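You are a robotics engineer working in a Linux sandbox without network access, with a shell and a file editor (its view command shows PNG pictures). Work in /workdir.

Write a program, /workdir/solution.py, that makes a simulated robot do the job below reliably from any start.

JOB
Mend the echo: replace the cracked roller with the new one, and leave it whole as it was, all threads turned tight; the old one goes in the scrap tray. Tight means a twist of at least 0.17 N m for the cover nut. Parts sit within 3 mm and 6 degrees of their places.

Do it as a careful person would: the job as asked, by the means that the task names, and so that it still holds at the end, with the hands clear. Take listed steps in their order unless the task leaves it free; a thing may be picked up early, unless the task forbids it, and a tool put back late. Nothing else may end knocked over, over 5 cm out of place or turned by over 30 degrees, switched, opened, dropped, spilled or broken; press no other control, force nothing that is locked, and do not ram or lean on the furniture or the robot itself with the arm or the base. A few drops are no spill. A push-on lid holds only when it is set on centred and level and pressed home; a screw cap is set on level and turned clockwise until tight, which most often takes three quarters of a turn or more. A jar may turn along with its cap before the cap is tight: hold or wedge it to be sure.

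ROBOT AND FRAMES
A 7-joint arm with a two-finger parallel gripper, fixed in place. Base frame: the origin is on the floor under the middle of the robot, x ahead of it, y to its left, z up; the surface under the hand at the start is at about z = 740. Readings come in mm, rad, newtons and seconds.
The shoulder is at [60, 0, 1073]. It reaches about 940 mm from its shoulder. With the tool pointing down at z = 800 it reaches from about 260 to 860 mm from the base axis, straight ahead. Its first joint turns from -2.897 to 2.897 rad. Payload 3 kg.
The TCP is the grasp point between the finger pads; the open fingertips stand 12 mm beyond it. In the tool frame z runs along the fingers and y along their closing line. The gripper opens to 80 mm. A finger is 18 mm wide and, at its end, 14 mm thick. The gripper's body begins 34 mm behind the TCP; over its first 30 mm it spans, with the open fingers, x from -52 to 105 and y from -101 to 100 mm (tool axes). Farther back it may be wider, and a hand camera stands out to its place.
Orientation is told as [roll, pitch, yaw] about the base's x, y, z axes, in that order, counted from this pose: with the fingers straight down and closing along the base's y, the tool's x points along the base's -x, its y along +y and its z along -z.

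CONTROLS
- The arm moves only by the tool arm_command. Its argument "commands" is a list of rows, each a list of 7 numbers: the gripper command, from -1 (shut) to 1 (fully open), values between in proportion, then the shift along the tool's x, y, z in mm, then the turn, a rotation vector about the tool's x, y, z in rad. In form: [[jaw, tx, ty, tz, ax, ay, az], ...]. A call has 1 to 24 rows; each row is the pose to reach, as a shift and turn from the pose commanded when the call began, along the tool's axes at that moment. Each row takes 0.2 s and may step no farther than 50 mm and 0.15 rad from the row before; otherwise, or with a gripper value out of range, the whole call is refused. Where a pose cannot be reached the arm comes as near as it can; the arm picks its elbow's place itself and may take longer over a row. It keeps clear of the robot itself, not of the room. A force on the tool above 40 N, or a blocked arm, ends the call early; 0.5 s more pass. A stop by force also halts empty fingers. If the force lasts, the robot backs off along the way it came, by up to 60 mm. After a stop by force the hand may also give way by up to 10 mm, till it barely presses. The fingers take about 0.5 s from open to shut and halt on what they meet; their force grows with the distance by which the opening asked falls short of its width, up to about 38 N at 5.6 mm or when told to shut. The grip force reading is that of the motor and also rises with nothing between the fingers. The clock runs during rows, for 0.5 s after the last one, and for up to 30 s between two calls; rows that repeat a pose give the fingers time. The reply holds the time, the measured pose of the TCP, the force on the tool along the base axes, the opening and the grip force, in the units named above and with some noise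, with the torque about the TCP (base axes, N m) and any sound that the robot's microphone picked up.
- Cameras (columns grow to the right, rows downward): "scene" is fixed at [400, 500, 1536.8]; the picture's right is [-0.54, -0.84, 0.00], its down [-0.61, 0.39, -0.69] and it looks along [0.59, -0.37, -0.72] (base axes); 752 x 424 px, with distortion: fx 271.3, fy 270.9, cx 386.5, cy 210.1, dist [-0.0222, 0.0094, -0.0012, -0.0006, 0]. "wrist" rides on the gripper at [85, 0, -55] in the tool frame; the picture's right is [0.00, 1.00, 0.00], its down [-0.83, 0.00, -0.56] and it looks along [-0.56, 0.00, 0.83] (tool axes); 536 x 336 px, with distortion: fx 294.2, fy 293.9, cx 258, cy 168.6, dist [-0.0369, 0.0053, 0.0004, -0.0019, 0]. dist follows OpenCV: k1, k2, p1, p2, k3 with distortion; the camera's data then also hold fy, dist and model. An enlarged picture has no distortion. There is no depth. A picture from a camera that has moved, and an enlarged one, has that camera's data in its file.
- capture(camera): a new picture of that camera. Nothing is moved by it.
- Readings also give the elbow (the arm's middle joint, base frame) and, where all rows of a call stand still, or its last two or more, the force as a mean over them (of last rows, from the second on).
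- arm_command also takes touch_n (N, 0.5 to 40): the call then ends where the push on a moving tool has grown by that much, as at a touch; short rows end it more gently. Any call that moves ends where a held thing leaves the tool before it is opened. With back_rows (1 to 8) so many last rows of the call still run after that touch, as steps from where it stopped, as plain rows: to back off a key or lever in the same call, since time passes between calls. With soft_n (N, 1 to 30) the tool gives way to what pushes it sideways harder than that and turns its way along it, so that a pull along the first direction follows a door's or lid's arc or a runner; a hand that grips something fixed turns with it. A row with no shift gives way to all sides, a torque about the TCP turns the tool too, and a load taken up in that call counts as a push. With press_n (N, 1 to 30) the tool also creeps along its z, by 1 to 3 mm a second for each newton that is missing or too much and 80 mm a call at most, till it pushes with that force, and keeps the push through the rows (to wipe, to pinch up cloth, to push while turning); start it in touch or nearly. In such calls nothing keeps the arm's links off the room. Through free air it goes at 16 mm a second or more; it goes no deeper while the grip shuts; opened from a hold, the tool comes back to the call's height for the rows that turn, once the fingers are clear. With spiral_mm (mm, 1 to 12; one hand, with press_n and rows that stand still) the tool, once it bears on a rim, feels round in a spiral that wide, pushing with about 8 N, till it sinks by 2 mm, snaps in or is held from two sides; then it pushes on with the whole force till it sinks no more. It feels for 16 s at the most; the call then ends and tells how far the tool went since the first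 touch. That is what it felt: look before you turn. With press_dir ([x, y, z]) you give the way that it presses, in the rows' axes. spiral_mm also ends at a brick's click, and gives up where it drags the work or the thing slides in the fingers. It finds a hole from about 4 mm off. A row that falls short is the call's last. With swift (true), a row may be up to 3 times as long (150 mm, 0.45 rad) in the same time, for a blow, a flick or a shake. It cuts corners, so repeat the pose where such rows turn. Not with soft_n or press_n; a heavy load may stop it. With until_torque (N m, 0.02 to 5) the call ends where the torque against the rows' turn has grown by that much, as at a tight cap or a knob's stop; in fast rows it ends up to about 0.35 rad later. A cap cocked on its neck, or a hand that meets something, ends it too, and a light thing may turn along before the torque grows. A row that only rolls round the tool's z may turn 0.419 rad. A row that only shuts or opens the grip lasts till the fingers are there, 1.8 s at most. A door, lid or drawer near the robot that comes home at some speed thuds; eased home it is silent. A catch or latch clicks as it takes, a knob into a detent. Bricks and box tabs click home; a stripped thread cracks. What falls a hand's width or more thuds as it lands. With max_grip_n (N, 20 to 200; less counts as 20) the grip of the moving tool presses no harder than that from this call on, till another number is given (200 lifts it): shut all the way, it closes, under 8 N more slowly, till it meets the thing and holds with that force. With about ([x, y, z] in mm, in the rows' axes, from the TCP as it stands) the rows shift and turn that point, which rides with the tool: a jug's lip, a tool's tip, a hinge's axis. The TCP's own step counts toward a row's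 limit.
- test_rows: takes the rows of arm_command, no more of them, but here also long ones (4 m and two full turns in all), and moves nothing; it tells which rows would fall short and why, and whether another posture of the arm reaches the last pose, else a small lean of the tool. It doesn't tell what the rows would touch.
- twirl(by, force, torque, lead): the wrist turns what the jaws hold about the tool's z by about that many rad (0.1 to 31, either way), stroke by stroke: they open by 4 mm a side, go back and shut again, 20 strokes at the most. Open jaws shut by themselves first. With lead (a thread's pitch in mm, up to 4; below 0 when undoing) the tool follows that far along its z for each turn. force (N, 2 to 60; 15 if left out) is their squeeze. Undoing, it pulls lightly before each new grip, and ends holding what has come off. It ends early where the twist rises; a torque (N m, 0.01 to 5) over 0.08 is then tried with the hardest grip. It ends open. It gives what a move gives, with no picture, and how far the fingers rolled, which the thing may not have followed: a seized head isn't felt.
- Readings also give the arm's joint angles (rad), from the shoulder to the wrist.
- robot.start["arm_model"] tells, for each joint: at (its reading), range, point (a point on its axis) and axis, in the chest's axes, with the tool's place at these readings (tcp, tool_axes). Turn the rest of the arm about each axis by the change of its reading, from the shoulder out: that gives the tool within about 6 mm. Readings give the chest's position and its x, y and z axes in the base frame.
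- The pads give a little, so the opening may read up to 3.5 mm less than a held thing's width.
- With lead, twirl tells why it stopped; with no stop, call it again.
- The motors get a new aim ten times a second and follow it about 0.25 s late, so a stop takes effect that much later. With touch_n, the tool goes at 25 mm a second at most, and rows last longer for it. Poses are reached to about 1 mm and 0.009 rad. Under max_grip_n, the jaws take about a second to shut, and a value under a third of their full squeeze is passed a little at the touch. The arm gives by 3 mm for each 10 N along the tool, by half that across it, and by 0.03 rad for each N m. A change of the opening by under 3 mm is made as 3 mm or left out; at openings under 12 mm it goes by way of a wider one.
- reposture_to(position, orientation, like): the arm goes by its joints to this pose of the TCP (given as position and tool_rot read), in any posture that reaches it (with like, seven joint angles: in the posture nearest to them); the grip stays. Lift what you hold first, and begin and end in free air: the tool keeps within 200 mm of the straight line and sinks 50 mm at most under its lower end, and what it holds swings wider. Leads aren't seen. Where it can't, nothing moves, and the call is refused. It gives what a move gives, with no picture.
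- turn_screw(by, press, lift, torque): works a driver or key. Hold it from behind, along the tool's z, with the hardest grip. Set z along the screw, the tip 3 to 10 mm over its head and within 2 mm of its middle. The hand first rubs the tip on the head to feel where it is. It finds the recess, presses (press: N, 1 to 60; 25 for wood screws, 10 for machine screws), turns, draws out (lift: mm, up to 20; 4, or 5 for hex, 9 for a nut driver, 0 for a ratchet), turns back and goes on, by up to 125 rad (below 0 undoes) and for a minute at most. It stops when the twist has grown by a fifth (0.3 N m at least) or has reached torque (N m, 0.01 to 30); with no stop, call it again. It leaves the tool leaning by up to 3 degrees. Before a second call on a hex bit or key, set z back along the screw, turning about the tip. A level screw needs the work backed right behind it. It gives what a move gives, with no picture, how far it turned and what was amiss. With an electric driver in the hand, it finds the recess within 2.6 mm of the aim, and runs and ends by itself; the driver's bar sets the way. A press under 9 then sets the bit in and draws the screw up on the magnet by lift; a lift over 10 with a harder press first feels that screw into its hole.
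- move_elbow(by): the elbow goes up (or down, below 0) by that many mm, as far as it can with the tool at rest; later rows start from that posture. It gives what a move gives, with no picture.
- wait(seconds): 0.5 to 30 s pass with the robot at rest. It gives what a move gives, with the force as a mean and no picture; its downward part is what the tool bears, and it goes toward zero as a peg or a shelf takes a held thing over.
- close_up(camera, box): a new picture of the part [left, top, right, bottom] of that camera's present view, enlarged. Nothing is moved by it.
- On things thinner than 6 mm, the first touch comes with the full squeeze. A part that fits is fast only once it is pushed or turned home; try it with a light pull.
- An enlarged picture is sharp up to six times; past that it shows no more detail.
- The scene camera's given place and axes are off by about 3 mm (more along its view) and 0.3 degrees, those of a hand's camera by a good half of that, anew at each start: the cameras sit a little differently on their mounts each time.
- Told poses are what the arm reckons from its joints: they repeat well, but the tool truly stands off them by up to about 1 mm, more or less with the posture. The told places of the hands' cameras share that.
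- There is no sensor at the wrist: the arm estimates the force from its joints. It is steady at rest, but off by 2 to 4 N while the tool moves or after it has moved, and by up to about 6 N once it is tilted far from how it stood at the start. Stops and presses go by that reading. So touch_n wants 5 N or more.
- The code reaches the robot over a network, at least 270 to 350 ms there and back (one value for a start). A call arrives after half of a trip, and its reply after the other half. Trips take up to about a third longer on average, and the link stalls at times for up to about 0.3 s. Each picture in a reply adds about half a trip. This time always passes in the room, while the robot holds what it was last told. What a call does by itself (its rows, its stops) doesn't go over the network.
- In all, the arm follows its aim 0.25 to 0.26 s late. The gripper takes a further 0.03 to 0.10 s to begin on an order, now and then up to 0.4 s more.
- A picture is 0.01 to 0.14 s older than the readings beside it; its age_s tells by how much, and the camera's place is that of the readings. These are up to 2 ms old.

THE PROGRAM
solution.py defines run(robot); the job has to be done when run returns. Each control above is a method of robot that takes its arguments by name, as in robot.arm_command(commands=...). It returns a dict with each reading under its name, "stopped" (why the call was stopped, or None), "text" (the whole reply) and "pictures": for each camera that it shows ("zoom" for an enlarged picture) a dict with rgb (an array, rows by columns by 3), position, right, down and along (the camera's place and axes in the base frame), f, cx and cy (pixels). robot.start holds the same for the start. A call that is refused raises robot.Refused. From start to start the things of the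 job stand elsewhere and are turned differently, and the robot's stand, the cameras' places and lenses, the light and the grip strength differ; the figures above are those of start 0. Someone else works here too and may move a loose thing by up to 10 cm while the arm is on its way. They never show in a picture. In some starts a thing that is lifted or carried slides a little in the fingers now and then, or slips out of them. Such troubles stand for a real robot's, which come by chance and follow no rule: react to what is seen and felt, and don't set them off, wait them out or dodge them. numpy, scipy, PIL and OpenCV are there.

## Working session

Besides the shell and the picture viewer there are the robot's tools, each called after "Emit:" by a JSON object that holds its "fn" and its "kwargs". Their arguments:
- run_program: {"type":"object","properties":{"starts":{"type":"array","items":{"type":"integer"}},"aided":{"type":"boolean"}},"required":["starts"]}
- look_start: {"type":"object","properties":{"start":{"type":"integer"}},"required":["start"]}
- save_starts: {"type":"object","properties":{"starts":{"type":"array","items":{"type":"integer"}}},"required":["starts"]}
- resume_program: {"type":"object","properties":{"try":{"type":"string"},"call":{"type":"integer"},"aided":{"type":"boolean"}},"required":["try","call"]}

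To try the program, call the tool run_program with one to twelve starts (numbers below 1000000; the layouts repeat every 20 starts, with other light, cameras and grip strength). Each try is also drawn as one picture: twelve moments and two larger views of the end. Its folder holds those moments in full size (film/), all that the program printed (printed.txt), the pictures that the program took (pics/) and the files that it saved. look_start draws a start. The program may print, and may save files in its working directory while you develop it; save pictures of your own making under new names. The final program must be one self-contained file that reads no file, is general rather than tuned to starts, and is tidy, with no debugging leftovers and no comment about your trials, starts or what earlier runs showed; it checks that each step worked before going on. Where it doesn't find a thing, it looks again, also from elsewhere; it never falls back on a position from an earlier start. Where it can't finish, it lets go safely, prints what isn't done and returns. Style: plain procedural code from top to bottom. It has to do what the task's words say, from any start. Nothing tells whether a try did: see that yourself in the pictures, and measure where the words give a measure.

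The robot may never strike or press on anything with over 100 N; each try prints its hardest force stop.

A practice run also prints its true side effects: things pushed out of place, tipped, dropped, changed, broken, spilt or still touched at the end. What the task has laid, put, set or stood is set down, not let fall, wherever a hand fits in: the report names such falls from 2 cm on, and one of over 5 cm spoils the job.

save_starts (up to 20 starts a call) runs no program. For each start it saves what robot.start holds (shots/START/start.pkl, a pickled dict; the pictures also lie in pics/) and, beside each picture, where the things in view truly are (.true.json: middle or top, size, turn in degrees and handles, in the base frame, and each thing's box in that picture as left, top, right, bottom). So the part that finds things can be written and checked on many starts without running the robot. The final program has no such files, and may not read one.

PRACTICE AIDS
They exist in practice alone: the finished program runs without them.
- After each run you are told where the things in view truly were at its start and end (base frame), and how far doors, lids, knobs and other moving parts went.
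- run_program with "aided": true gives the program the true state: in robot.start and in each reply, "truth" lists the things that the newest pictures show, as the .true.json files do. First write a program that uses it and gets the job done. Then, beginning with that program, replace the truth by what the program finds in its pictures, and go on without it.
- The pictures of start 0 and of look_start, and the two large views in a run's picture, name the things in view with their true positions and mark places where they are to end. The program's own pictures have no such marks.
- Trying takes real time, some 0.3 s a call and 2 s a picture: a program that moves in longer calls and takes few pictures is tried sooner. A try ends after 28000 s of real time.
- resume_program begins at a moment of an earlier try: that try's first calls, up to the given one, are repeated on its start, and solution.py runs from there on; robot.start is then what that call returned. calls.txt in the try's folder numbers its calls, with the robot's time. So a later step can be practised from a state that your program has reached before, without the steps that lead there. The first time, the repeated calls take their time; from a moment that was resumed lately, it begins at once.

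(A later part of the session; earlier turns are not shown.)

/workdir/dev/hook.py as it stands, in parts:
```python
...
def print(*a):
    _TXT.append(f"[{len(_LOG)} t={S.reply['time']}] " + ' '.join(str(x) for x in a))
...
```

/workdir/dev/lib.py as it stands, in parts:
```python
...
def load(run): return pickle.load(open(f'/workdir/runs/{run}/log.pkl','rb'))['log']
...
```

```bash
cd /workdir && python3 - <<'EOF'
import pickle,numpy as np
for run in ('023_start117','022_start107','031_start63','031_start61','023_start113'):
    d=pickle.load(open(f'runs/{run}/log.pkl','rb'))['log']; last=None; out=[]
    for i,e in enumerate(d):
        r=e['reply']
        if 'joint angles' not in r: continue
        q=r['joint angles']
        if last is None or abs(q[2]-last)>0.3:
            st=[s for s in e['stack'] if s in('survey','locate','search','aim_at','carry','stroke','swing_back','check_tray','grasp','take_stock')]
            out.append(f"{i+1}{st[-1][:3] if st else ''}:{q[2]:.1f}/{q[1]:.1f}"); last=q[2]
    print(run,d[0]['reply']['joint angles'][:3],*out,'\n')
EOF
```

```text
023_start117 [0.904, 0.028, 0.038] 1sur:0.0/0.0 5sur:0.5/0.0 7:0.1/-0.1 25swi:0.4/-0.0 77str:0.8/0.5 78swi:0.3/0.4 80str:0.8/0.5 81swi:0.2/0.4 83str:0.8/0.5 84swi:0.3/0.4 86str:0.8/0.5 87swi:0.2/0.4 89str:0.8/0.5 90swi:0.3/0.4 92str:0.8/0.5 93swi:0.2/0.4 95str:0.8/0.5 96swi:0.2/0.4 98str:0.8/0.5 99swi:0.2/0.4 101str:0.8/0.5 102swi:0.2/0.4 104str:0.8/0.5 105swi:0.2/0.4 107str:0.8/0.5 108swi:0.2/0.4 110str:0.8/0.5 112swi:0.2/0.4 114str:0.8/0.5 126loc:0.4/-0.2 128loc:0.7/-0.3 163:1.1/0.3 173che:0.8/0.5 191loc:0.4/0.5 196loc:1.1/0.2 204gra:0.7/0.7 253car:1.0/0.5 289loc:0.7/-0.3 291loc:1.1/-0.5 302gra:0.8/0.4 305car:1.8/0.3 319swi:1.5/0.5 321str:1.9/0.1 322swi:1.5/0.5 324str:1.9/0.1 325swi:1.5/0.5 327str:1.9/0.1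 328swi:1.5/0.5 330str:1.9/0.0 331swi:1.5/0.5 333str:1.8/0.1 334swi:1.5/0.5 336str:1.8/0.1 337swi:1.5/0.5 342str:1.8/0.0 343swi:1.5/0.5 345str:1.8/0.0 346swi:1.5/0.6 358loc:2.0/0.5 367aim:2.3/-0.4 429loc:1.9/-0.6 432loc:1.0/-0.4 436loc:2.3/-0.7 

022_start107 [-0.038, 0.031, 0.075] 1sur:0.1/0.0 5sur:0.5/0.0 9:0.1/0.1 19aim:0.4/-0.2 65:0.1/0.3 146loc:-0.3/0.5 188car:0.0/0.6 189car:0.3/0.7 197loc:-0.0/0.3 204loc:0.5/-0.2 211gra:0.2/0.4 253loc:0.5/0.6 265car:1.1/-0.0 278loc:1.6/-0.5 286gra:2.0/-0.6 290car:1.4/-0.2 320swi:1.7/-0.2 342:1.3/-0.4 347loc:1.8/-0.6 

031_start63 [-0.421, -0.597, -0.093] 1sur:-0.1/-0.6 4sur:0.3/0.0 25str:0.7/0.2 26swi:0.3/0.1 28str:0.7/0.2 29swi:0.3/0.1 31str:0.7/0.2 32swi:0.3/0.1 34str:0.7/0.2 35swi:0.3/0.1 37str:0.7/0.1 38swi:0.3/0.1 40str:0.7/0.1 41swi:0.3/0.1 43str:0.7/0.1 44swi:0.3/0.1 46str:0.7/0.1 47swi:0.3/0.1 49str:0.7/0.1 50swi:0.3/0.1 55str:0.6/0.1 56swi:0.3/0.1 58str:0.7/0.1 60swi:0.3/0.1 183loc:-0.1/0.1 255aim:0.4/0.6 264car:-0.2/0.2 303loc:0.2/0.3 308aim:0.5/0.5 349loc:1.0/-0.4 363loc:0.6/0.1 373car:1.3/0.2 380str:0.6/0.1 381swi:1.1/0.3 383str:0.6/0.1 384swi:1.1/0.3 386str:0.6/0.1 387swi:1.1/0.3 389str:0.6/0.1 390swi:1.1/0.3 392str:0.6/0.1 393swi:1.1/0.2 395str:0.5/0.1 396swi:1.1/0.2 398str:0.5/0.1 399swi:1.1/0.2 401str:0.5/0.1 402swi:1.0/0.2 404str:0.5/0.1 405swi:1.0/0.2 407str:0.5/0.1 408swi:1.0/0.2 410str:0.5/0.1 411swi:0.9/0.2 413str:0.4/0.1 414swi:0.9/0.2 425str:0.4/0.1 426swi:0.9/0.2 431loc:1.4/-0.3 433loc:2.2/-0.4 503loc:1.8/-0.6 506loc:1.1/-0.4 510loc:2.3/-0.9 

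031_start61 [-0.201, 0.035, 0.23] 1sur:0.2/0.0 5sur:0.6/0.0 13:0.2/0.4 24str:0.7/0.5 25swi:0.2/0.4 27str:0.7/0.5 28swi:0.2/0.4 30str:0.7/0.5 31swi:0.1/0.4 33str:0.7/0.5 34swi:0.2/0.4 36str:0.7/0.5 37swi:0.1/0.4 39str:0.7/0.5 40swi:0.2/0.4 42str:0.7/0.5 43swi:0.1/0.4 45str:0.7/0.5 46swi:0.2/0.4 48str:0.7/0.5 49swi:0.1/0.4 51str:0.7/0.5 52swi:0.1/0.4 54str:0.7/0.5 55swi:0.2/0.4 57str:0.7/0.5 77sea:0.4/0.3 101sea:0.8/-0.4 103sea:0.5/-0.2 107sea:0.8/-0.2 109loc:0.3/-0.4 111loc:0.7/-0.5 121sea:0.3/0.2 135sea:-0.1/0.2 154sea:0.4/0.6 162sea:-0.0/0.7 164loc:0.4/0.8 178sea:-0.1/0.5 202sea:0.3/0.8 206sea:-0.1/1.2 208loc:0.2/0.5 212aim:-0.1/0.5 217str:0.5/0.7 218swi:-0.1/0.6 220str:0.5/0.7 221swi:-0.1/0.6 223str:0.4/0.7 224swi:-0.1/0.6 226str:0.4/0.7 227swi:-0.1/0.6 229str:0.4/0.7 230swi:-0.1/0.6 232str:0.4/0.7 233swi:-0.1/0.6 235str:0.4/0.7 236swi:-0.1/0.6 238str:0.4/0.7 239swi:-0.1/0.6 241str:0.4/0.7 242swi:-0.1/0.6 244str:0.4/0.7 245swi:-0.1/0.6 247str:0.4/0.7 248swi:-0.2/0.6 250str:0.4/0.7 252swi:-0.2/0.6 254str:0.4/0.7 263loc:0.0/0.6 270aim:0.4/0.4 285sea:0.1/0.5 288sea:0.6/0.9 290sea:0.2/0.7 291sea:-0.1/0.6 293loc:0.3/0.5 310sea:-0.2/0.3 312loc:0.2/0.4 324car:-0.4/0.9 354loc:-0.1/0.5 361sea:-0.5/0.3 364sea:-0.1/0.5 367sea:-0.7/0.5 369loc:-0.3/0.5 374aim:-0.7/0.4 381car:-0.3/0.5 414loc:0.0/0.5 421sea:-0.4/0.2 424sea:-0.0/0.5 427sea:-0.6/0.4 429loc:-0.2/0.4 455che:-0.5/0.7 463aim:-0.2/0.4 505loc:0.1/-0.2 507sea:-0.3/-0.3 509sea:0.2/-0.3 511sea:-0.1/-0.2 530car:-0.8/0.5 536loc:-1.1/0.6 537loc:-2.3/0.5 540loc:-1.8/0.6 542sea:-2.2/0.4 544sea:-1.9/0.7 552loc:-2.2/0.2 554loc:-1.9/0.4 557aim:-2.3/-0.3 578loc:-1.8/-1.2 590tak:-1.5/-1.3 698sea:-1.9/-0.3 730loc:-1.6/-1.3 754sea:-2.1/-0.6 758loc:-1.7/-1.3 773loc:-1.3/-1.4 777sea:-0.5/0.9 791sea:-0.0/1.2 793loc:0.3/0.9 

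023_start113 [0.124, 0.031, -0.264] 1sur:-0.3/0.0 5sur:0.2/0.0 13:-0.2/0.2 24str:0.3/0.2 25swi:-0.1/0.2 27str:0.3/0.2 28swi:-0.1/0.2 30str:0.3/0.2 31swi:-0.1/0.2 33str:0.3/0.2 34swi:-0.1/0.2 36str:0.3/0.2 37swi:-0.1/0.2 39str:0.3/0.2 40swi:-0.1/0.2 42str:0.3/0.2 43swi:-0.1/0.2 45str:0.3/0.2 46swi:-0.1/0.2 48str:0.3/0.2 49swi:-0.1/0.2 51str:0.3/0.2 52swi:-0.1/0.2 54str:0.3/0.2 55swi:-0.0/0.2 57str:0.4/0.2 66loc:-0.0/0.2 77str:0.3/0.5 78swi:-0.2/0.5 80str:0.3/0.5 81swi:-0.2/0.5 83str:0.3/0.5 84swi:-0.2/0.5 86str:0.3/0.5 87swi:-0.2/0.5 89str:0.3/0.5 90swi:-0.2/0.5 92str:0.4/0.5 93swi:-0.2/0.5 95str:0.3/0.5 96swi:-0.2/0.5 98str:0.3/0.5 99swi:-0.2/0.5 101str:0.3/0.5 102swi:-0.2/0.5 104str:0.3/0.5 105swi:-0.2/0.5 107str:0.3/0.5 108swi:-0.2/0.5 110str:0.3/0.5 119loc:-0.0/0.4 155car:0.3/0.5 187loc:0.0/0.5 192loc:0.5/-0.0 280car:1.1/0.3 287str:0.5/0.2 288swi:1.0/0.4 290str:0.5/0.2 291swi:1.0/0.4 293str:0.5/0.2 294swi:1.0/0.4 296str:0.5/0.2 297swi:1.0/0.4 299str:0.4/0.2 300swi:0.9/0.3 302str:0.4/0.2 303swi:0.9/0.3 305str:0.4/0.2 306swi:0.9/0.3 308str:0.3/0.2 309swi:0.9/0.3 311str:0.3/0.2 312swi:0.9/0.3 314str:0.4/0.2 315swi:0.9/0.3 317str:0.4/0.2 318swi:0.9/0.3 320str:0.3/0.2 321swi:0.9/0.3 339loc:0.6/0.4 349car:0.9/0.7 356str:0.3/0.5 357swi:0.9/0.7 359str:0.3/0.5 360swi:0.9/0.7 362str:0.3/0.5 363swi:0.9/0.7 365str:0.3/0.5 366swi:0.9/0.7 368str:0.3/0.5 369swi:0.9/0.7 371str:0.3/0.5 372swi:0.9/0.7 374str:0.3/0.5 375swi:0.9/0.7 377str:0.3/0.5 378swi:0.8/0.7 380str:0.3/0.5 381swi:0.9/0.7 383str:0.3/0.5 384swi:0.8/0.7 386str:0.3/0.5 387swi:0.9/0.7 389str:0.3/0.5 390swi:0.9/0.7 404loc:0.5/0.4 
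```

```bash
cd /workdir && cat > solution.py <<'EOF'
import numpy as np
def run(robot):
    def show(tag, r): print(tag, r['time'], r['position'], r['tool_rot'], r['joint angles'], r['elbow'], r.get('stopped'), [l for l in r['text'].split('\n') if 'elbow' in l or 'post' in l][1:])
    r = robot.wait(seconds=0.5); show('start', r)
    for by in (300, 300, 20):
        try: r = robot.move_elbow(by=by); show('elbow', r)
        except robot.Refused as e: print('refused', e)
    r = robot.arm_command(commands=[[1, 0, 0, -40 * k, 0, 0, 0] for k in range(1, 5)]); show('up', r)
    az = np.arctan2(r['position'][1], r['position'][0] - 60); q = r['joint angles']
    try:
        r = robot.reposture_to(position=r['position'], orientation=r['tool_rot'], like=[az, 0, 0, 2.1, 0, 1, az - r['tool_rot'][2]]); show('repost', r); print(r['text'])
    except robot.Refused as e: print('refused', e)
EOF
```

```text
(no output)
```

Emit:
{"fn": "resume_program", "kwargs": {"try": "023_start117", "call": 291}}

```text
start 117: the program ran to its end; ended at 629 s after 6 calls; force stops 0; side effects: none; picture: runs/032_start117/film.png
truly, at the start (base frame, mm): tape echo middle [178.0, 459.0, 794.0], turned 46.0 degrees; new roller middle [-28.0, 510.0, 747.0], turned -169.0 degrees; head cover middle [192.0, 446.0, 826.0], turned 46.0 degrees; cover nut middle [124.0, 375.0, 844.0], turned 46.0 degrees; cover nut middle [260.0, 516.0, 844.0], turned 46.0 degrees; scrap tray top [395.0, 585.0, 744.0], turned 0.0 degrees
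truly, at the end (base frame, mm): tape echo middle [178.0, 459.0, 794.0], turned 46.0 degrees; head cover middle [192.0, 445.0, 826.0], turned 46.0 degrees; cover nut middle [123.0, 449.0, 809.0], turned 0.0 degrees; cover nut middle [189.0, 521.0, 809.0], turned -177.0 degrees; cracked roller middle [393.0, 587.0, 751.0], turned 45.0 degrees; scrap tray top [395.0, 585.0, 744.0], turned 0.0 degrees
start 621.1 [148.0, 416.3, 975.1] [-0.002, -0.002, 0.585] [0.293, -0.454, 1.082, 2.567, 0.525, 0.873, 0.386] [-59.9, 39.9, 1374.2] None []
elbow 623.3 [148.1, 416.1, 975.8] [-0.002, -0.002, 0.587] [1.087, -0.234, 0.279, 2.592, 0.087, 0.777, 0.714] [41.9, 13.8, 1399.1] None []
elbow 624.5 [148.1, 416.2, 975.9] [-0.001, -0.002, 0.585] [1.087, -0.234, 0.281, 2.59, 0.087, 0.778, 0.712] [41.9, 13.8, 1399.1] None []
elbow 625.6 [148.1, 416.2, 975.9] [-0.001, -0.002, 0.585] [1.087, -0.234, 0.281, 2.59, 0.087, 0.778, 0.712] [41.9, 13.8, 1399.1] None []
up 627.4 [147.8, 416.4, 1135.7] [-0.001, -0.004, 0.585] [1.108, -0.428, 0.223, 2.332, 0.094, 1.227, 0.696] [18.1, -43.0, 1394.0] None []
repost 628.8 [148.3, 416.6, 1135.7] [-0.001, -0.002, 0.585] [1.304, -0.414, 0.052, 2.33, 0.019, 1.223, 0.759] [42.0, -49.1, 1394.8] None []
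time: 628.8
position: [148.3, 416.6, 1135.7]
tool_rot: [-0.001, -0.002, 0.585]
wrist_force: [0.3, -1.3, 0.3]
moment: [0.12, 0.2, 0.09]
gripper_width: 79.6
grasp_force: 0.1
joint angles: [1.304, -0.414, 0.052, 2.33, 0.019, 1.223, 0.759]
elbow: [42.0, -49.1, 1394.8]
chest position: [-0.0, -0.1, 1073.0]
chest axes: [[1.0, 0.0, 0.0], [0.0, 1.0, 0.0], [0.0, 0.0, 1.0]]
```

Emit:
{"fn": "resume_program", "kwargs": {"try": "023_start117", "call": 436}}

```text
start 117: the program ran to its end; ended at 969 s after 6 calls; force stops 0; side effects: none; picture: runs/033_start117/film.png
truly, at the start (base frame, mm): tape echo middle [178.0, 459.0, 794.0], turned 46.0 degrees; new roller middle [-28.0, 510.0, 747.0], turned -169.0 degrees; head cover middle [192.0, 446.0, 826.0], turned 46.0 degrees; cover nut middle [124.0, 375.0, 844.0], turned 46.0 degrees; cover nut middle [260.0, 516.0, 844.0], turned 46.0 degrees; scrap tray top [395.0, 585.0, 744.0], turned 0.0 degrees
truly, at the end (base frame, mm): tape echo middle [178.0, 458.0, 794.0], turned 46.0 degrees; head cover middle [192.0, 444.0, 826.0], turned 46.0 degrees; cover nut middle [124.0, 374.0, 844.0], turned 18.0 degrees; cover nut middle [261.0, 515.0, 844.0], turned -142.0 degrees; cracked roller middle [393.0, 587.0, 751.0], turned 45.0 degrees; scrap tray top [395.0, 585.0, 744.0], turned 0.0 degrees; scrap tray middle [395.0, 585.0, 753.0], turned 0.0 degrees; echo leaflet middle [198.0, 841.0, 873.0], turned 3.0 degrees
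start 957.7 [407.1, 538.8, 900.1] [0.0, 0.004, 1.861] [-1.429, -0.658, 2.339, 1.827, 0.586, 0.915, -1.222] [84.9, 245.0, 1288.0] None []
elbow 959.2 [407.1, 538.8, 900.0] [0.0, 0.004, 1.861] [-1.656, -0.552, 2.608, 1.845, 0.361, 0.845, -1.089] [120.8, 222.1, 1305.1] None []
elbow 960.5 [407.2, 538.8, 900.1] [0.0, 0.004, 1.861] [-1.799, -0.515, 2.768, 1.85, 0.244, 0.824, -1.016] [140.0, 210.0, 1309.9] None []
elbow 961.7 [407.1, 538.8, 900.0] [0.0, 0.004, 1.861] [-1.799, -0.515, 2.768, 1.85, 0.244, 0.824, -1.016] [140.0, 210.0, 1309.9] None []
up 963.4 [406.4, 538.8, 1060.6] [0.0, 0.002, 1.861] [-1.468, -0.386, 2.363, 1.703, 0.29, 1.173, -1.044] [100.1, 178.1, 1344.0] None []
repost 968.6 [405.9, 538.6, 1060.8] [0.004, -0.002, 1.861] [0.981, 0.288, 0.019, 1.712, -0.002, 1.143, -0.86] [152.0, 141.0, 1353.0] None []
time: 968.6
position: [405.9, 538.6, 1060.8]
tool_rot: [0.004, -0.002, 1.861]
wrist_force: [0.6, -0.7, 1.5]
moment: [0.26, 0.19, 0.2]
gripper_width: 79.6
grasp_force: 0.1
joint angles: [0.981, 0.288, 0.019, 1.712, -0.002, 1.143, -0.86]
elbow: [152.0, 141.0, 1353.0]
chest position: [-0.0, -0.1, 1073.0]
chest axes: [[1.0, 0.0, 0.0], [0.0, 1.0, 0.0], [0.0, 0.0, 1.0]]
```

```bash
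cd /workdir && cat dev/build.sh && cat src/a_head.py src/e_motion.py
```

```text
#!/bin/sh
cd /workdir; cat src/[a-z]_*.py > dev/core.py
if [ "$1" = final ]; then cp dev/core.py solution.py; else cat dev/core.py dev/hook.py | sed "s/^_DROP = .*/_DROP = ${1:-0.0}/" > solution.py; fi
python3 -c "import ast;ast.parse(open('/workdir/solution.py').read())"; wc -l solution.py
"""Replace the tape echo's cracked pinch roller.

The nuts, the head cover and the roller's cap come off and are set aside, the cracked roller goes
into the scrap tray, and the echo is put together again around the new roller. Every step looks for
its part first and again afterwards, and is done over until the part is where it belongs.
Lengths are in mm and angles in rad. Places on the echo are told in its own frame: the origin is the
middle of the deck, x runs along the cover and y towards the rear.
"""
from contextlib import suppress
from types import SimpleNamespace

import cv2
import numpy as np
from scipy.ndimage import gaussian_filter1d, map_coordinates
from scipy.spatial.transform import Rotation

UP = np.array([0.0, 0.0, 1.0])
FINGERS_DOWN = np.diag([-1.0, 1.0, -1.0])
SHOULDER = np.array([60.0, 0.0])
SHOULDER_Z = 1073.0

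TABLE_Z = 740.0
DECK_Z = 802.0
DECK_HALF = (116.0, 76.0)
STUDS = ((-98.0, -25.0), (98.0, -25.0))
SPINDLE = (36.0, -25.0)
COVER_MIDDLE = (0.0, -25.0)
NUT_SPOTS = ((-46.0, 27.0), (52.0, 28.0))
CAP_SPOT = (4.0, 27.0)
TAPE_LOOP = ((-72, -9), (67, -9), (101, 19), (73, 61), (-62, 63), (-101, 20), (-72, -9))
# The echo's body, knobs, tape guides, heads, capstan, spindle and studs: x, y, half x, half y, top.
FIXTURES = ((0, 0, 119, 79, DECK_Z), (48, -85, 43, 5, 785),
            (-59.5, 59.5, 6, 6, 815), (70, 57.5, 6, 6, 815), (-97.5, 20.5, 6, 6, 815), (97.5, 21.5, 6, 6, 815),
            (-56, -16.5, 5, 5, 814), (-33, -16.5, 5, 5, 814), (-9.5, -16.5, 5, 5, 814), (36, -6, 2, 2, 820),
            (36, -25, 2, 2, 827), (-98, -25, 4, 4, 847), (98, -25, 4, 4, 847))
THREAD_STROKES = 12
TRAVEL_Z = 900.0
LEAN_RANGE = (-0.5, 0.95)
LEAST_SCORE = 0.43
RULED_OUT = 1000.0
CELL = 4.0
MAP_HALF = 1000.0

# width: the opening read when the part is held. grip: the TCP's height over its middle. squeeze: in newtons.
# seat: the height of its middle when fitted. tip: the same when it stands on the tip of its pin.
# above, below: the round edges seen from there, each as (radius, depth, side, weight); side 1 is brighter
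# inside, -1 darker and 0 either, and an edge of weight -1 must not show. wall: the depths under the top
# between which the part has its full radius.
NUT = SimpleNamespace(radius=11.65, height=15.0, width=23.0, grip=8.5, squeeze=200, seat=843.5, tip=854.5,
                      above=((11.65, 0, 0, 1.5), (2.77, 0, -1, 1.5), (7.0, 0, 0, -1)),
                      below=((11.65, 5, 0, 1), (7.0, 0, 0, 1), (2.77, 0, -1, 1)), wall=(0.0, 10.0))
CAP = SimpleNamespace(radius=9.0, height=12.0, width=17.0, grip=9.0, squeeze=30, seat=825.0, tip=833.0,
                      above=((8.0, 0, 0, 1.5), (9.0, 1, 0, 1.5), (2.6, 0, -1, -1)),
                      below=((9.0, 0, 0, 1), (2.6, 0, -1, 1)), wall=(1.0, 12.3))
ROLLER_FACE = ((15.5, 0.5, 0, 1), (8.04, 0, 1, 1), (4.1, 0, -1, 1))
ROLLER = SimpleNamespace(radius=15.5, height=14.0, width=30.4, grip=7.6, squeeze=25, seat=811.0, tip=834.0,
                         above=ROLLER_FACE, below=ROLLER_FACE, wall=(0.5, 13.5))
COVER = SimpleNamespace(radius=25.0, height=20.0, width=49.5, grip=5.5, squeeze=25, seat=826.0, tip=840.0)

S = SimpleNamespace()


class Setback(Exception):
    """A step went wrong and can be tried again."""


class Unfinished(Exception):
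    """The job cannot go on."""


class Missing(Unfinished):
    """A part is nowhere to be seen."""


# ---------------------------------------------------------------- geometry

def wrap(angle):
    return (angle + np.pi) % (2 * np.pi) - np.pi


def heading(angle):
    return np.array([np.cos(angle), np.sin(angle), 0.0])


def unit(vectors):
    return vectors / np.maximum(np.linalg.norm(vectors, axis=-1, keepdims=True), 1e-9)


def turn_z(angle):
    return Rotation.from_euler('z', angle).as_matrix()


def euler_axes(angles):
    return Rotation.from_euler('xyz', angles).as_matrix()


def tool_axes(yaw, pitch=0.0):
    return euler_axes([0.0, pitch, yaw]) @ FINGERS_DOWN


def yaw_of(axes):
    return np.arctan2(axes[1, 0], axes[0, 0])


def azimuth(point):
    return np.arctan2(point[1] - SHOULDER[1], point[0] - SHOULDER[0])


def reach_of(points):
    return np.linalg.norm(np.asarray(points)[..., :2] - SHOULDER, axis=-1)


def at_height(points, z):
    points = np.asarray(points, float)[..., :2]
    return np.concatenate([points, np.full(points.shape[:-1] + (1,), z)], -1)


def placed(points, pose):
    """Points of a thing that stands at pose, which is x, y and yaw, in the base frame."""
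    return points @ turn_z(pose[2]).T + at_height(pose, 0.0)


def on_echo(place, z):
    return placed(at_height(place, z), S.echo)


def in_echo_frame(points):
    return (points - at_height(S.echo, 0.0)) @ turn_z(S.echo[2])


def square_grid(middle, half, step, z):
    line = np.arange(-half, half + step / 2, step)
    return at_height(np.stack(np.meshgrid(middle[0] + line, middle[1] + line), -1), z)


def block(xs, ys, zs, step):
    """Points no more than step apart that fill a box, given by its ranges along x, y and z."""
    lines = [np.linspace(low, high, int(np.ceil((high - low) / step)) + 1) for low, high in (xs, ys, zs)]
    return np.stack(np.meshgrid(*lines), -1).reshape(-1, 3)


# ---------------------------------------------------------------- the arm

def read(reply):
    S.reply, S.opening = reply, reply['gripper_width']
    S.position, S.angles = np.array(reply['position'], float), np.array(reply['tool_rot'], float)
    S.axes = euler_axes(S.angles) @ FINGERS_DOWN


def jaw_for(opening):
    return float(np.clip(opening / 40 - 1, -1, 1))


def note_hold(item, width):
    S.held, S.held_width = item, width
    S.held_middle, S.held_axes = (item.middle - S.position) @ S.axes * [1, 0, 1], S.axes.T @ item.axes


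def note_release():
    item, S.held = S.held, None
    item.middle, item.axes = S.position + S.axes @ S.held_middle, S.axes @ S.held_axes
    return item


def send(rows, **options):
    """Run rows and tell whether they ran to their end. Raises Setback if the held part is gone."""
    read(S.robot.arm_command(commands=np.array(rows, float).tolist(), **options))
    S.jaw, S.stopped = rows[-1][0], S.reply['stopped'] or ''
    S.heard += S.reply.get('heard') or ''
    if S.held is not None and (S.opening < S.held_width - 4 or 'left the tool' in S.stopped):
        item = note_release()
        item.lost = True
        raise Setback(f'the {item.name} slipped out of the fingers')
    return not S.stopped and 'out of reach' not in S.reply['text']


def set_grip(opening, **options):
    return send([[jaw_for(opening), 0, 0, 0, 0, 0, 0]], **options)


def line_to(target, yaw, pitch, step):
    """Poses from the present one to a target, turning the way that the wrist allows; yaw None keeps the turn."""
    start, end = np.r_[S.position, S.angles], np.r_[target, S.angles]
    if yaw is not None:
        turn = wrist_turn(yaw, target) - wrist_turn(start[5], start) + wrap(azimuth(target) - azimuth(start))
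        end[3:] = 0.0, pitch, start[5] + turn
    count = max(np.linalg.norm((end - start)[:3]) / step, np.linalg.norm((end - start)[3:]) / 0.13)
    return np.linspace(start, end, int(count) + 2)


def follow(poses, opening=None, **options):
    """Go through poses, each a position and three angles. Tells whether the hand got to the last."""
    jaw = S.jaw if opening is None else jaw_for(opening)
    for some in np.array_split(poses, (len(poses) + 21) // 22):
        turns = Rotation.from_matrix(S.axes.T @ euler_axes(some[:, 3:]) @ FINGERS_DOWN).as_rotvec()
        if not send([[jaw, *(pose[:3] - S.position) @ S.axes, *turn] for pose, turn in zip(some, turns)], **options):
            return False
    return True


def move(target, yaw=None, pitch=0.0, opening=None, step=40.0, **options):
    return follow(line_to(target, yaw, pitch, step)[1:], opening, **options)


def rise(z, **options):
    return move(at_height(S.position, z), **options)


def travel(target, yaw, pitch=0.0, opening=None):
    """Take the empty hand up, over and down to a pose."""
    z = max(TRAVEL_Z + 70 * max(abs(pitch), abs(S.angles[1])), target[2])
    return ((S.position[2] > z - 25 or rise(z))
            and move(at_height(target, z), yaw, pitch, opening)
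            and (target[2] > z - 0.5 or move(target, yaw, pitch)))


def carry(target, yaw, pitch):
    """Bring the held part over a target, low over whatever lies on the way. A long turn is made at the lower end."""
    poses = line_to(at_height(target, S.position[2]), yaw, pitch, 22.0)
    index, way = np.arange(len(poses)), poses[-1, :2] - poses[0, :2]
    shares = np.minimum(index / (int(np.linalg.norm(way) / 22) + 1), 1)
    poses[:, :2] = poses[0, :2] + np.outer(shares if target[2] < S.position[2] else 1 - shares[::-1], way)
    ground = widened(np.maximum(height_map(), S.strangers), 8)
    slack = (0, 0, 10 if S.held.part is COVER else 0)
    load = np.vstack([S.held_middle + slack + surface_of(S.held.part, 6.0) @ S.held_axes.T,
                      finger_points(S.opening), HAND_BODY])
    needed = np.array([11 - headroom(ground, at_height(pose, 0.0), load @ (euler_axes(pose[3:]) @ FINGERS_DOWN).T)
                       for pose in poses])
    needed[[0, -1]] = np.maximum(needed[[0, -1]], (S.position[2], target[2]))
    poses[:, 2] = (needed - 24 * np.maximum(abs(index[:, None] - index) - 1, 0)).max(1)
    if not follow(np.vstack([line_to(poses[0, :3], None, 0.0, 16.0)[1:], poses])):
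        raise Setback(f'the hand was stopped on its way with the {S.held.name}')


def look():
    return view_of(S.robot.capture(camera='wrist')['pictures']['wrist'])


def look_closely(point, zoom):
    """An enlarged picture round a point."""
    known = S.first_view
    middle = project(known, known.position + known.axes @ S.axes.T @ (point - S.position))
    size = np.array(known.grey.shape[::-1])
    corner = np.clip(middle - size / zoom / 2, 0, size - size / zoom)
    box = [int(value) for value in (*corner, *(corner + size / zoom))]
    return view_of(S.robot.close_up(camera='wrist', box=box)['pictures']['zoom'])


def look_at(point, yaw, height, closely=False, opening=80.0):
    """Bring the camera's axis onto a point, with the TCP so much higher, and take a picture."""
    travel(point + height * UP - (0.675 * height - 48) * heading(yaw), yaw, 0.0, opening)
    return look_closely(point, (height + 55) / 52) if closely else look()


def view_yaws(point):
    """Tool yaws for looking at a point from up to four sides, those first from which the echo does not hide it."""
    eyes = {yaw: point + 300 * UP - 200 * heading(yaw) for yaw in azimuth(point) + np.array([0.8, -0.7, 2.3, -1.6])}
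    yaws = [yaw for k, yaw in enumerate(eyes) if k < 2 or map_value(S.clutter_depth, eyes[yaw]) < 90]
    return sorted(yaws, key=lambda yaw: behind_echo(eyes[yaw], at_height(point, TABLE_Z)))
```

```bash
cd /workdir && cat src/g_job.py
```

```text
# ---------------------------------------------------------------- where a part is

def on_pin(item):
    """Whether a part sits on its stud or spindle, at whatever height."""
    turned = item.part is COVER and abs(np.sin(yaw_of(item.axes) - S.echo[2])) > 0.04
    return (np.linalg.norm(in_echo_frame(item.middle)[:2] - item.place) < 3.5 and not turned
            and item.middle[2] < item.part.tip and abs(item.axes[2, 2]) > 0.97)


def is_fitted(item):
    return item.fast and on_pin(item) and abs(item.middle[2] - item.part.seat) < 3


def is_off(item):
    """Whether a nut is off its stud and off the cover."""
    return not on_pin(item) and item.middle[2] < COVER.seat


def is_aside(item):
    """Whether a part waits on its spot on the deck or lies on the table."""
    if item.spot and np.linalg.norm(in_echo_frame(item.middle)[:2] - item.spot) < 8:
        return item.axes[2, 2] > 0.97
    return echo_distance(item.middle + surface_of(item.part, 6.0) @ item.axes.T, knobs=0).min() > -3


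def in_tray(item):
    inside = (item.middle - at_height(S.tray, TABLE_Z)) @ turn_z(S.tray[2])
    return abs(inside[:2]).max() < 42 and inside[2] < 24


def is_scrapped(item):
    check_tray()
    return in_tray(item)


# ---------------------------------------------------------------- taking and setting down

def lower_round(tcp, yaw, pitch):
    """Bring the open fingers down round a part."""
    move(tcp + 20 * UP, yaw, pitch, touch_n=10)
    move(tcp, yaw, pitch, touch_n=8)
    if np.linalg.norm(S.position - tcp) > 4:
        raise Setback('the fingers met something on their way down')


def aim_at(item, yaw, height, opening):
    """Take a last look from over a part and note its exact place."""
    part = item.part
    view = look_at(item.middle, yaw, height, part is not COVER, opening)
    score, middle, axes = fit_pose([view], part, item.middle, item.axes, sliding(part, item.axes, 4), 0.5)
    if on_pin(item):
        check_echo(view if part is COVER else look())
        item.middle = on_echo(item.place, item.middle[2])
    elif score < 0.7 * LEAST_SCORE:
        raise Setback(f'the {item.name} is not where it was')
    else:
        item.middle, item.axes = middle, axes


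def align_held():
    """The pads have turned the held part till its sides lie along them."""
    if S.held_width == S.held.part.width:
        up = unit(S.held_axes[:, 2] * [1, 0, 1])
        S.held_axes = np.stack([np.cross((0, 1, 0), up), (0, 1, 0), up], -1)


def grasp(item):
    grip, old_yaw = choose_grasp(item), yaw_of(item.axes)
    item.misses.append((item.middle, grip.yaw, grip.pitch))
    aim_at(item, grip.yaw, 160 if grip.pitch else 130 if item.part is COVER else 72, grip.opening)
    tcp, yaw = item.middle + grip.offset, grip.yaw + wrap(yaw_of(item.axes) - old_yaw)
    if grip.pitch:
        travel(tcp + 120 * UP, yaw, grip.pitch)
    else:
        move(tcp + 60 * UP, yaw)
    lower_round(tcp, yaw, grip.pitch)
    send([[jaw, 0, 0, 0, 0, 0, 0] for jaw in (jaw_for(grip.span - 2), -1)], max_grip_n=item.part.squeeze)
    if not grip.width - 3 < S.opening < grip.span + 3:
        raise Setback(f'the fingers missed the {item.name}')
    item.misses.clear()
    note_hold(item, grip.width)
    align_held()
    rise(S.position[2] + 15, step=6)


def let_go():
    note_release()
    set_grip(S.opening + 10)
    rise(max(TRAVEL_Z, S.position[2] + 40))


def set_down(tcp, yaw, pitch):
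    """Lower the held part till it stands, and let go."""
    item = S.held
    carry(tcp + 10 * UP, yaw, pitch)
    if move(tcp + 7 * UP, yaw, pitch, touch_n=7):
        move(tcp - 6 * UP * (abs(pitch) < 0.3), yaw, pitch, step=1.5, touch_n=6)
    floor = tcp[2] + (S.axes @ S.held_middle)[2]
    let_go()
    item.middle[2] = floor


def level_pitch():
    """The tool's pitch at which the held part is upright, or None if it is held too askew for that."""
    pitch = levelling_pitch(S.held.part, S.held_axes)
    if abs(pitch) > 0.15 or S.held_width != S.held.part.width:
        return None
    return pitch if abs(pitch) > 0.03 else 0.0


def set_aside():
    """Stand the held part on its spot on the deck, or on the table, as upright as the hand can."""
    item, pitch = S.held, level_pitch()
    if item.spot and pitch is not None and map_value(widened(height_map(), 16), on_echo(item.spot, 0.0)) < 813:
        yaw = S.echo[2] + np.pi / 2
        return set_down(resting_tcps(on_echo(item.spot, 0.0), DECK_Z, yaw, pitch), yaw, pitch)
    cost, *pose = table_place()
    if cost >= RULED_OUT:
        raise Unfinished(f'there is no room on the table for the {item.name}')
    return set_down(*pose)


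def scrap():
    set_down(*tray_place()[1:])


# ---------------------------------------------------------------- the nuts

def nut_tcp(item):
    return at_height(item.middle, NUT.seat + 5 * (1 - min(item.strokes / THREAD_STROKES, 1)) + NUT.grip)


def first_yaw(item, sense):
    """The tool's yaw at which a stroke begins; sense 1 tightens."""
    return azimuth(on_echo(item.place, 0.0)) + 0.3 + sense * np.pi / 2


def stroke(sense, sink=0.0, **options):
    """Shut the fingers on a nut and turn it half a turn."""
    turns = [[-1, 0, 0, sink, 0, 0, sense * np.pi * k / 8] for k in (1, 2, 3, 4, 5, 6, 7, 8, 8)]
    shutting = [[jaw_for(NUT.width - 2), 0, 0, 0, 0, 0, 0], [-1, 0, 0, sink, 0, 0, 0]]
    done = send(shutting + turns, max_grip_n=NUT.squeeze, **options)
    if done and abs(S.opening - NUT.width) > 3:
        raise Setback('the fingers missed the cover nut')
    return done


def swing_back(item, sense):
    """Let go of the nut, which has drawn the hand towards its axis, and turn back to the start of a stroke."""
    if np.linalg.norm(in_echo_frame(S.position)[:2] - item.place) > 5:
        raise Setback('the cover nut is not on its stud')
    item.middle = at_height((item.middle + S.position) / 2, item.middle[2])
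    jaw, tcp, yaw = jaw_for(NUT.width + 9), nut_tcp(item), first_yaw(item, sense)
    turn = wrist_turn(S.angles[2], tcp) - wrist_turn(yaw, tcp)
    send([[jaw, 0, 0, 0, 0, 0, angle] for angle in np.linspace(0, turn, int(abs(turn) / 0.4) + 2)])
    move(tcp, yaw)


def unscrew(item):
    """Turn a nut till a light pull lifts it off its stud."""
    yaw = first_yaw(item, -1)
    aim_at(item, yaw, 72, NUT.width + 10)
    lower_round(nut_tcp(item), yaw, 0.0)
    for _ in range(2 * THREAD_STROKES):
        if stroke(-1):
            item.strokes = max(item.strokes - 1, 0)
            item.middle = nut_tcp(item) - NUT.grip * UP
            if item.strokes == 0:
                note_hold(item, NUT.width)
                if rise(S.position[2] + 5, touch_n=7):
                    return
                S.held = None
        swing_back(item, -1)
    raise Setback('the cover nut does not come off')


def tighten(item):
    """Run a nut down till its twist has stopped the hand three times, then as far on as the grip can turn it."""
    stops, is_tight = 0, False
    for _ in range(3 * THREAD_STROKES):
        start = S.angles[2]
        if item.strokes < THREAD_STROKES:
            item.strokes += stroke(1, sink=1.0 * (item.strokes < 2))
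        elif stops == 3:
            is_tight = stroke(1)
        elif not stroke(1, until_torque=0.22):
            stops += 'torque' in S.stopped and abs(wrap(start - S.angles[2])) < 1.4
        swing_back(item, 1)
        if is_tight:
            return
    raise Setback('the cover nut does not get tight')


# ---------------------------------------------------------------- fitting a part

def fitting_yaw(item):
    if item.part is COVER:
        return yaw_of(seated_axes())
    return first_yaw(item, 1) if item.part is NUT else S.echo[2] + np.pi / 2


def tcp_over_pin(item, z, pitch):
    return on_echo(item.place, z) - tool_axes(fitting_yaw(item), pitch) @ S.held_middle


def slide_on(item, pitch):
    """Lower the held part over its pin, feeling for it where needed. Tells whether it went all the way."""
    part, yaw = item.part, fitting_yaw(item)
    end = tcp_over_pin(item, part.seat + 5 * (part is NUT), pitch)
    for z in (part.tip + 7, part.tip + 3):
        move(tcp_over_pin(item, z, pitch), yaw, pitch, touch_n=8)
    S.heard = ''
    if move(end + 4 * UP, yaw, pitch, touch_n=6):
        move(end - 4 * UP, yaw, pitch, step=1.5, touch_n=6)
    if S.position[2] > end[2] + 2 or part is CAP:
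        send([[-1, 0, 0, 0, 0, 0, 0]] * 4, press_n=12 if part is CAP else 8, spiral_mm=4,
             press_dir=(-UP @ S.axes).tolist())
    off = S.position - end
    return np.linalg.norm(off[:2]) < 5 and -4.5 < off[2] < 2.5 and (part is not CAP or 'snap' in S.heard)


def fit():
    """Put the held part in its place on the echo; one that is held askew is first stood on the table."""
    item = S.held
    for _ in range(3):
        pitch = level_pitch()
        if pitch is None:
            break
        carry(tcp_over_pin(item, item.part.tip + 10, pitch), fitting_yaw(item), pitch)
        if item.part is not COVER:
            check_echo(look())
        inspect_held()
        pitch = level_pitch()
        if pitch is not None and slide_on(item, pitch):
            if item.part is NUT:
                note_release().middle = on_echo(item.place, NUT.seat)
                tighten(item)
                rise(TRAVEL_Z)
            else:
                let_go()
            item.middle, item.axes, item.fast = on_echo(item.place, item.part.seat), seated_axes(), True
            return
    set_aside()


# ---------------------------------------------------------------- the job

def back_off():
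    """Get the hand clear after a setback, standing down what it still holds."""
    if S.held is not None:
        set_aside()
    else:
        set_grip(min(S.opening + 10, 80))
        rise(max(TRAVEL_Z, S.position[2]))


def take_stock():
    """After a setback, see how the echo and its cover stand now."""
    middle = on_echo((0, 0), DECK_Z)
    check_echo(look_at(middle, view_yaws(middle)[0], 190))
    for item in S.items:
        if item.part is COVER:
            find(item)


def bring(item, is_done, put):
    """Take a part and put it somewhere, over and over, till it is seen to be there."""
    troubled = False
    for _ in range(16):
        try:
            if troubled:
                troubled = False
                back_off()
                take_stock()
            find(item)
            if is_done(item):
                return
            item.fast = False
            if item.part is NUT and on_pin(item):
                unscrew(item)
            else:
                grasp(item)
            put()
        except (Setback, S.robot.Refused) as reason:
            print(f'Trying again: {reason}')
            troubled = True
    raise Unfinished(f'the {item.name} could not be put in its place')


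def take_cover_off(cover, nuts):
    for nut in nuts:
        try:
            bring(nut, is_off, set_aside)
        except Missing:
            if nut.fast:
                raise
            print('A cover nut is out of sight; it may lie under the cover.')
    for item in (cover, *nuts):
        if item.lost or not is_aside(item):
            bring(item, is_aside, set_aside)


def put_cover_on(cover, nuts):
    """Fit the cover and its nuts, and begin anew if the cover has left its place meanwhile."""
    for _ in range(3):
        bring(cover, is_fitted, fit)
        for nut in nuts:
            bring(nut, lambda item: is_fitted(item) or not is_fitted(cover), fit)
        find(cover)
        if all(map(is_fitted, (cover, *nuts))):
            return
        take_cover_off(cover, nuts)
    raise Unfinished('the head cover does not stay in its place')


def mend():
    views = find_echo(view_of(S.robot.start['pictures']['scene'], on_hand=False))
    new_middle = map_room(views)
    nuts = [new_item('cover nut', NUT, stud, spot) for stud, spot in zip(STUDS, NUT_SPOTS)]
    cover = new_item('head cover', COVER, COVER_MIDDLE)
    cap = new_item('roller cap', CAP, SPINDLE, CAP_SPOT)
    old = new_item('cracked roller', ROLLER, SPINDLE, worn=True)
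    new = new_item('new roller', ROLLER, SPINDLE)
    new.middle = new_middle
    S.items = [*nuts, cover, cap, old, new]
    map_strangers()
    take_cover_off(cover, nuts)
    bring(cap, is_aside, set_aside)
    bring(old, is_scrapped, scrap)
    bring(new, is_fitted, fit)
    bring(cap, is_fitted, fit)
    put_cover_on(cover, nuts)
    bring(old, is_scrapped, scrap)


def withdraw():
    """Stand down whatever is still held, in the tray if nowhere else, and take the hand clear."""
    for put in (set_aside, set_aside, scrap):
        if S.held is not None:
            with suppress(Setback, Unfinished, S.robot.Refused):
                put()
    with suppress(Setback, Unfinished, S.robot.Refused):
        back_off()
        rise(1000.0)


def run(robot):
    S.robot, S.items, S.held, S.mount, S.heard = robot, [], None, np.zeros(6), ''
    read(robot.start)
    S.jaw, S.first_view = jaw_for(S.opening), view_of(robot.start['pictures']['wrist'])
    try:
        mend()
        print('The new roller is in, the echo is closed and the cracked roller is in the scrap tray.')
    except (Unfinished, Setback, robot.Refused) as reason:
        undone = [item.name for item in S.items if not (in_tray if item.worn else is_fitted)(item)]
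        print(f'Not done: {reason}. Not in place:', ', '.join(undone) if S.items else 'both rollers')
    withdraw()
```

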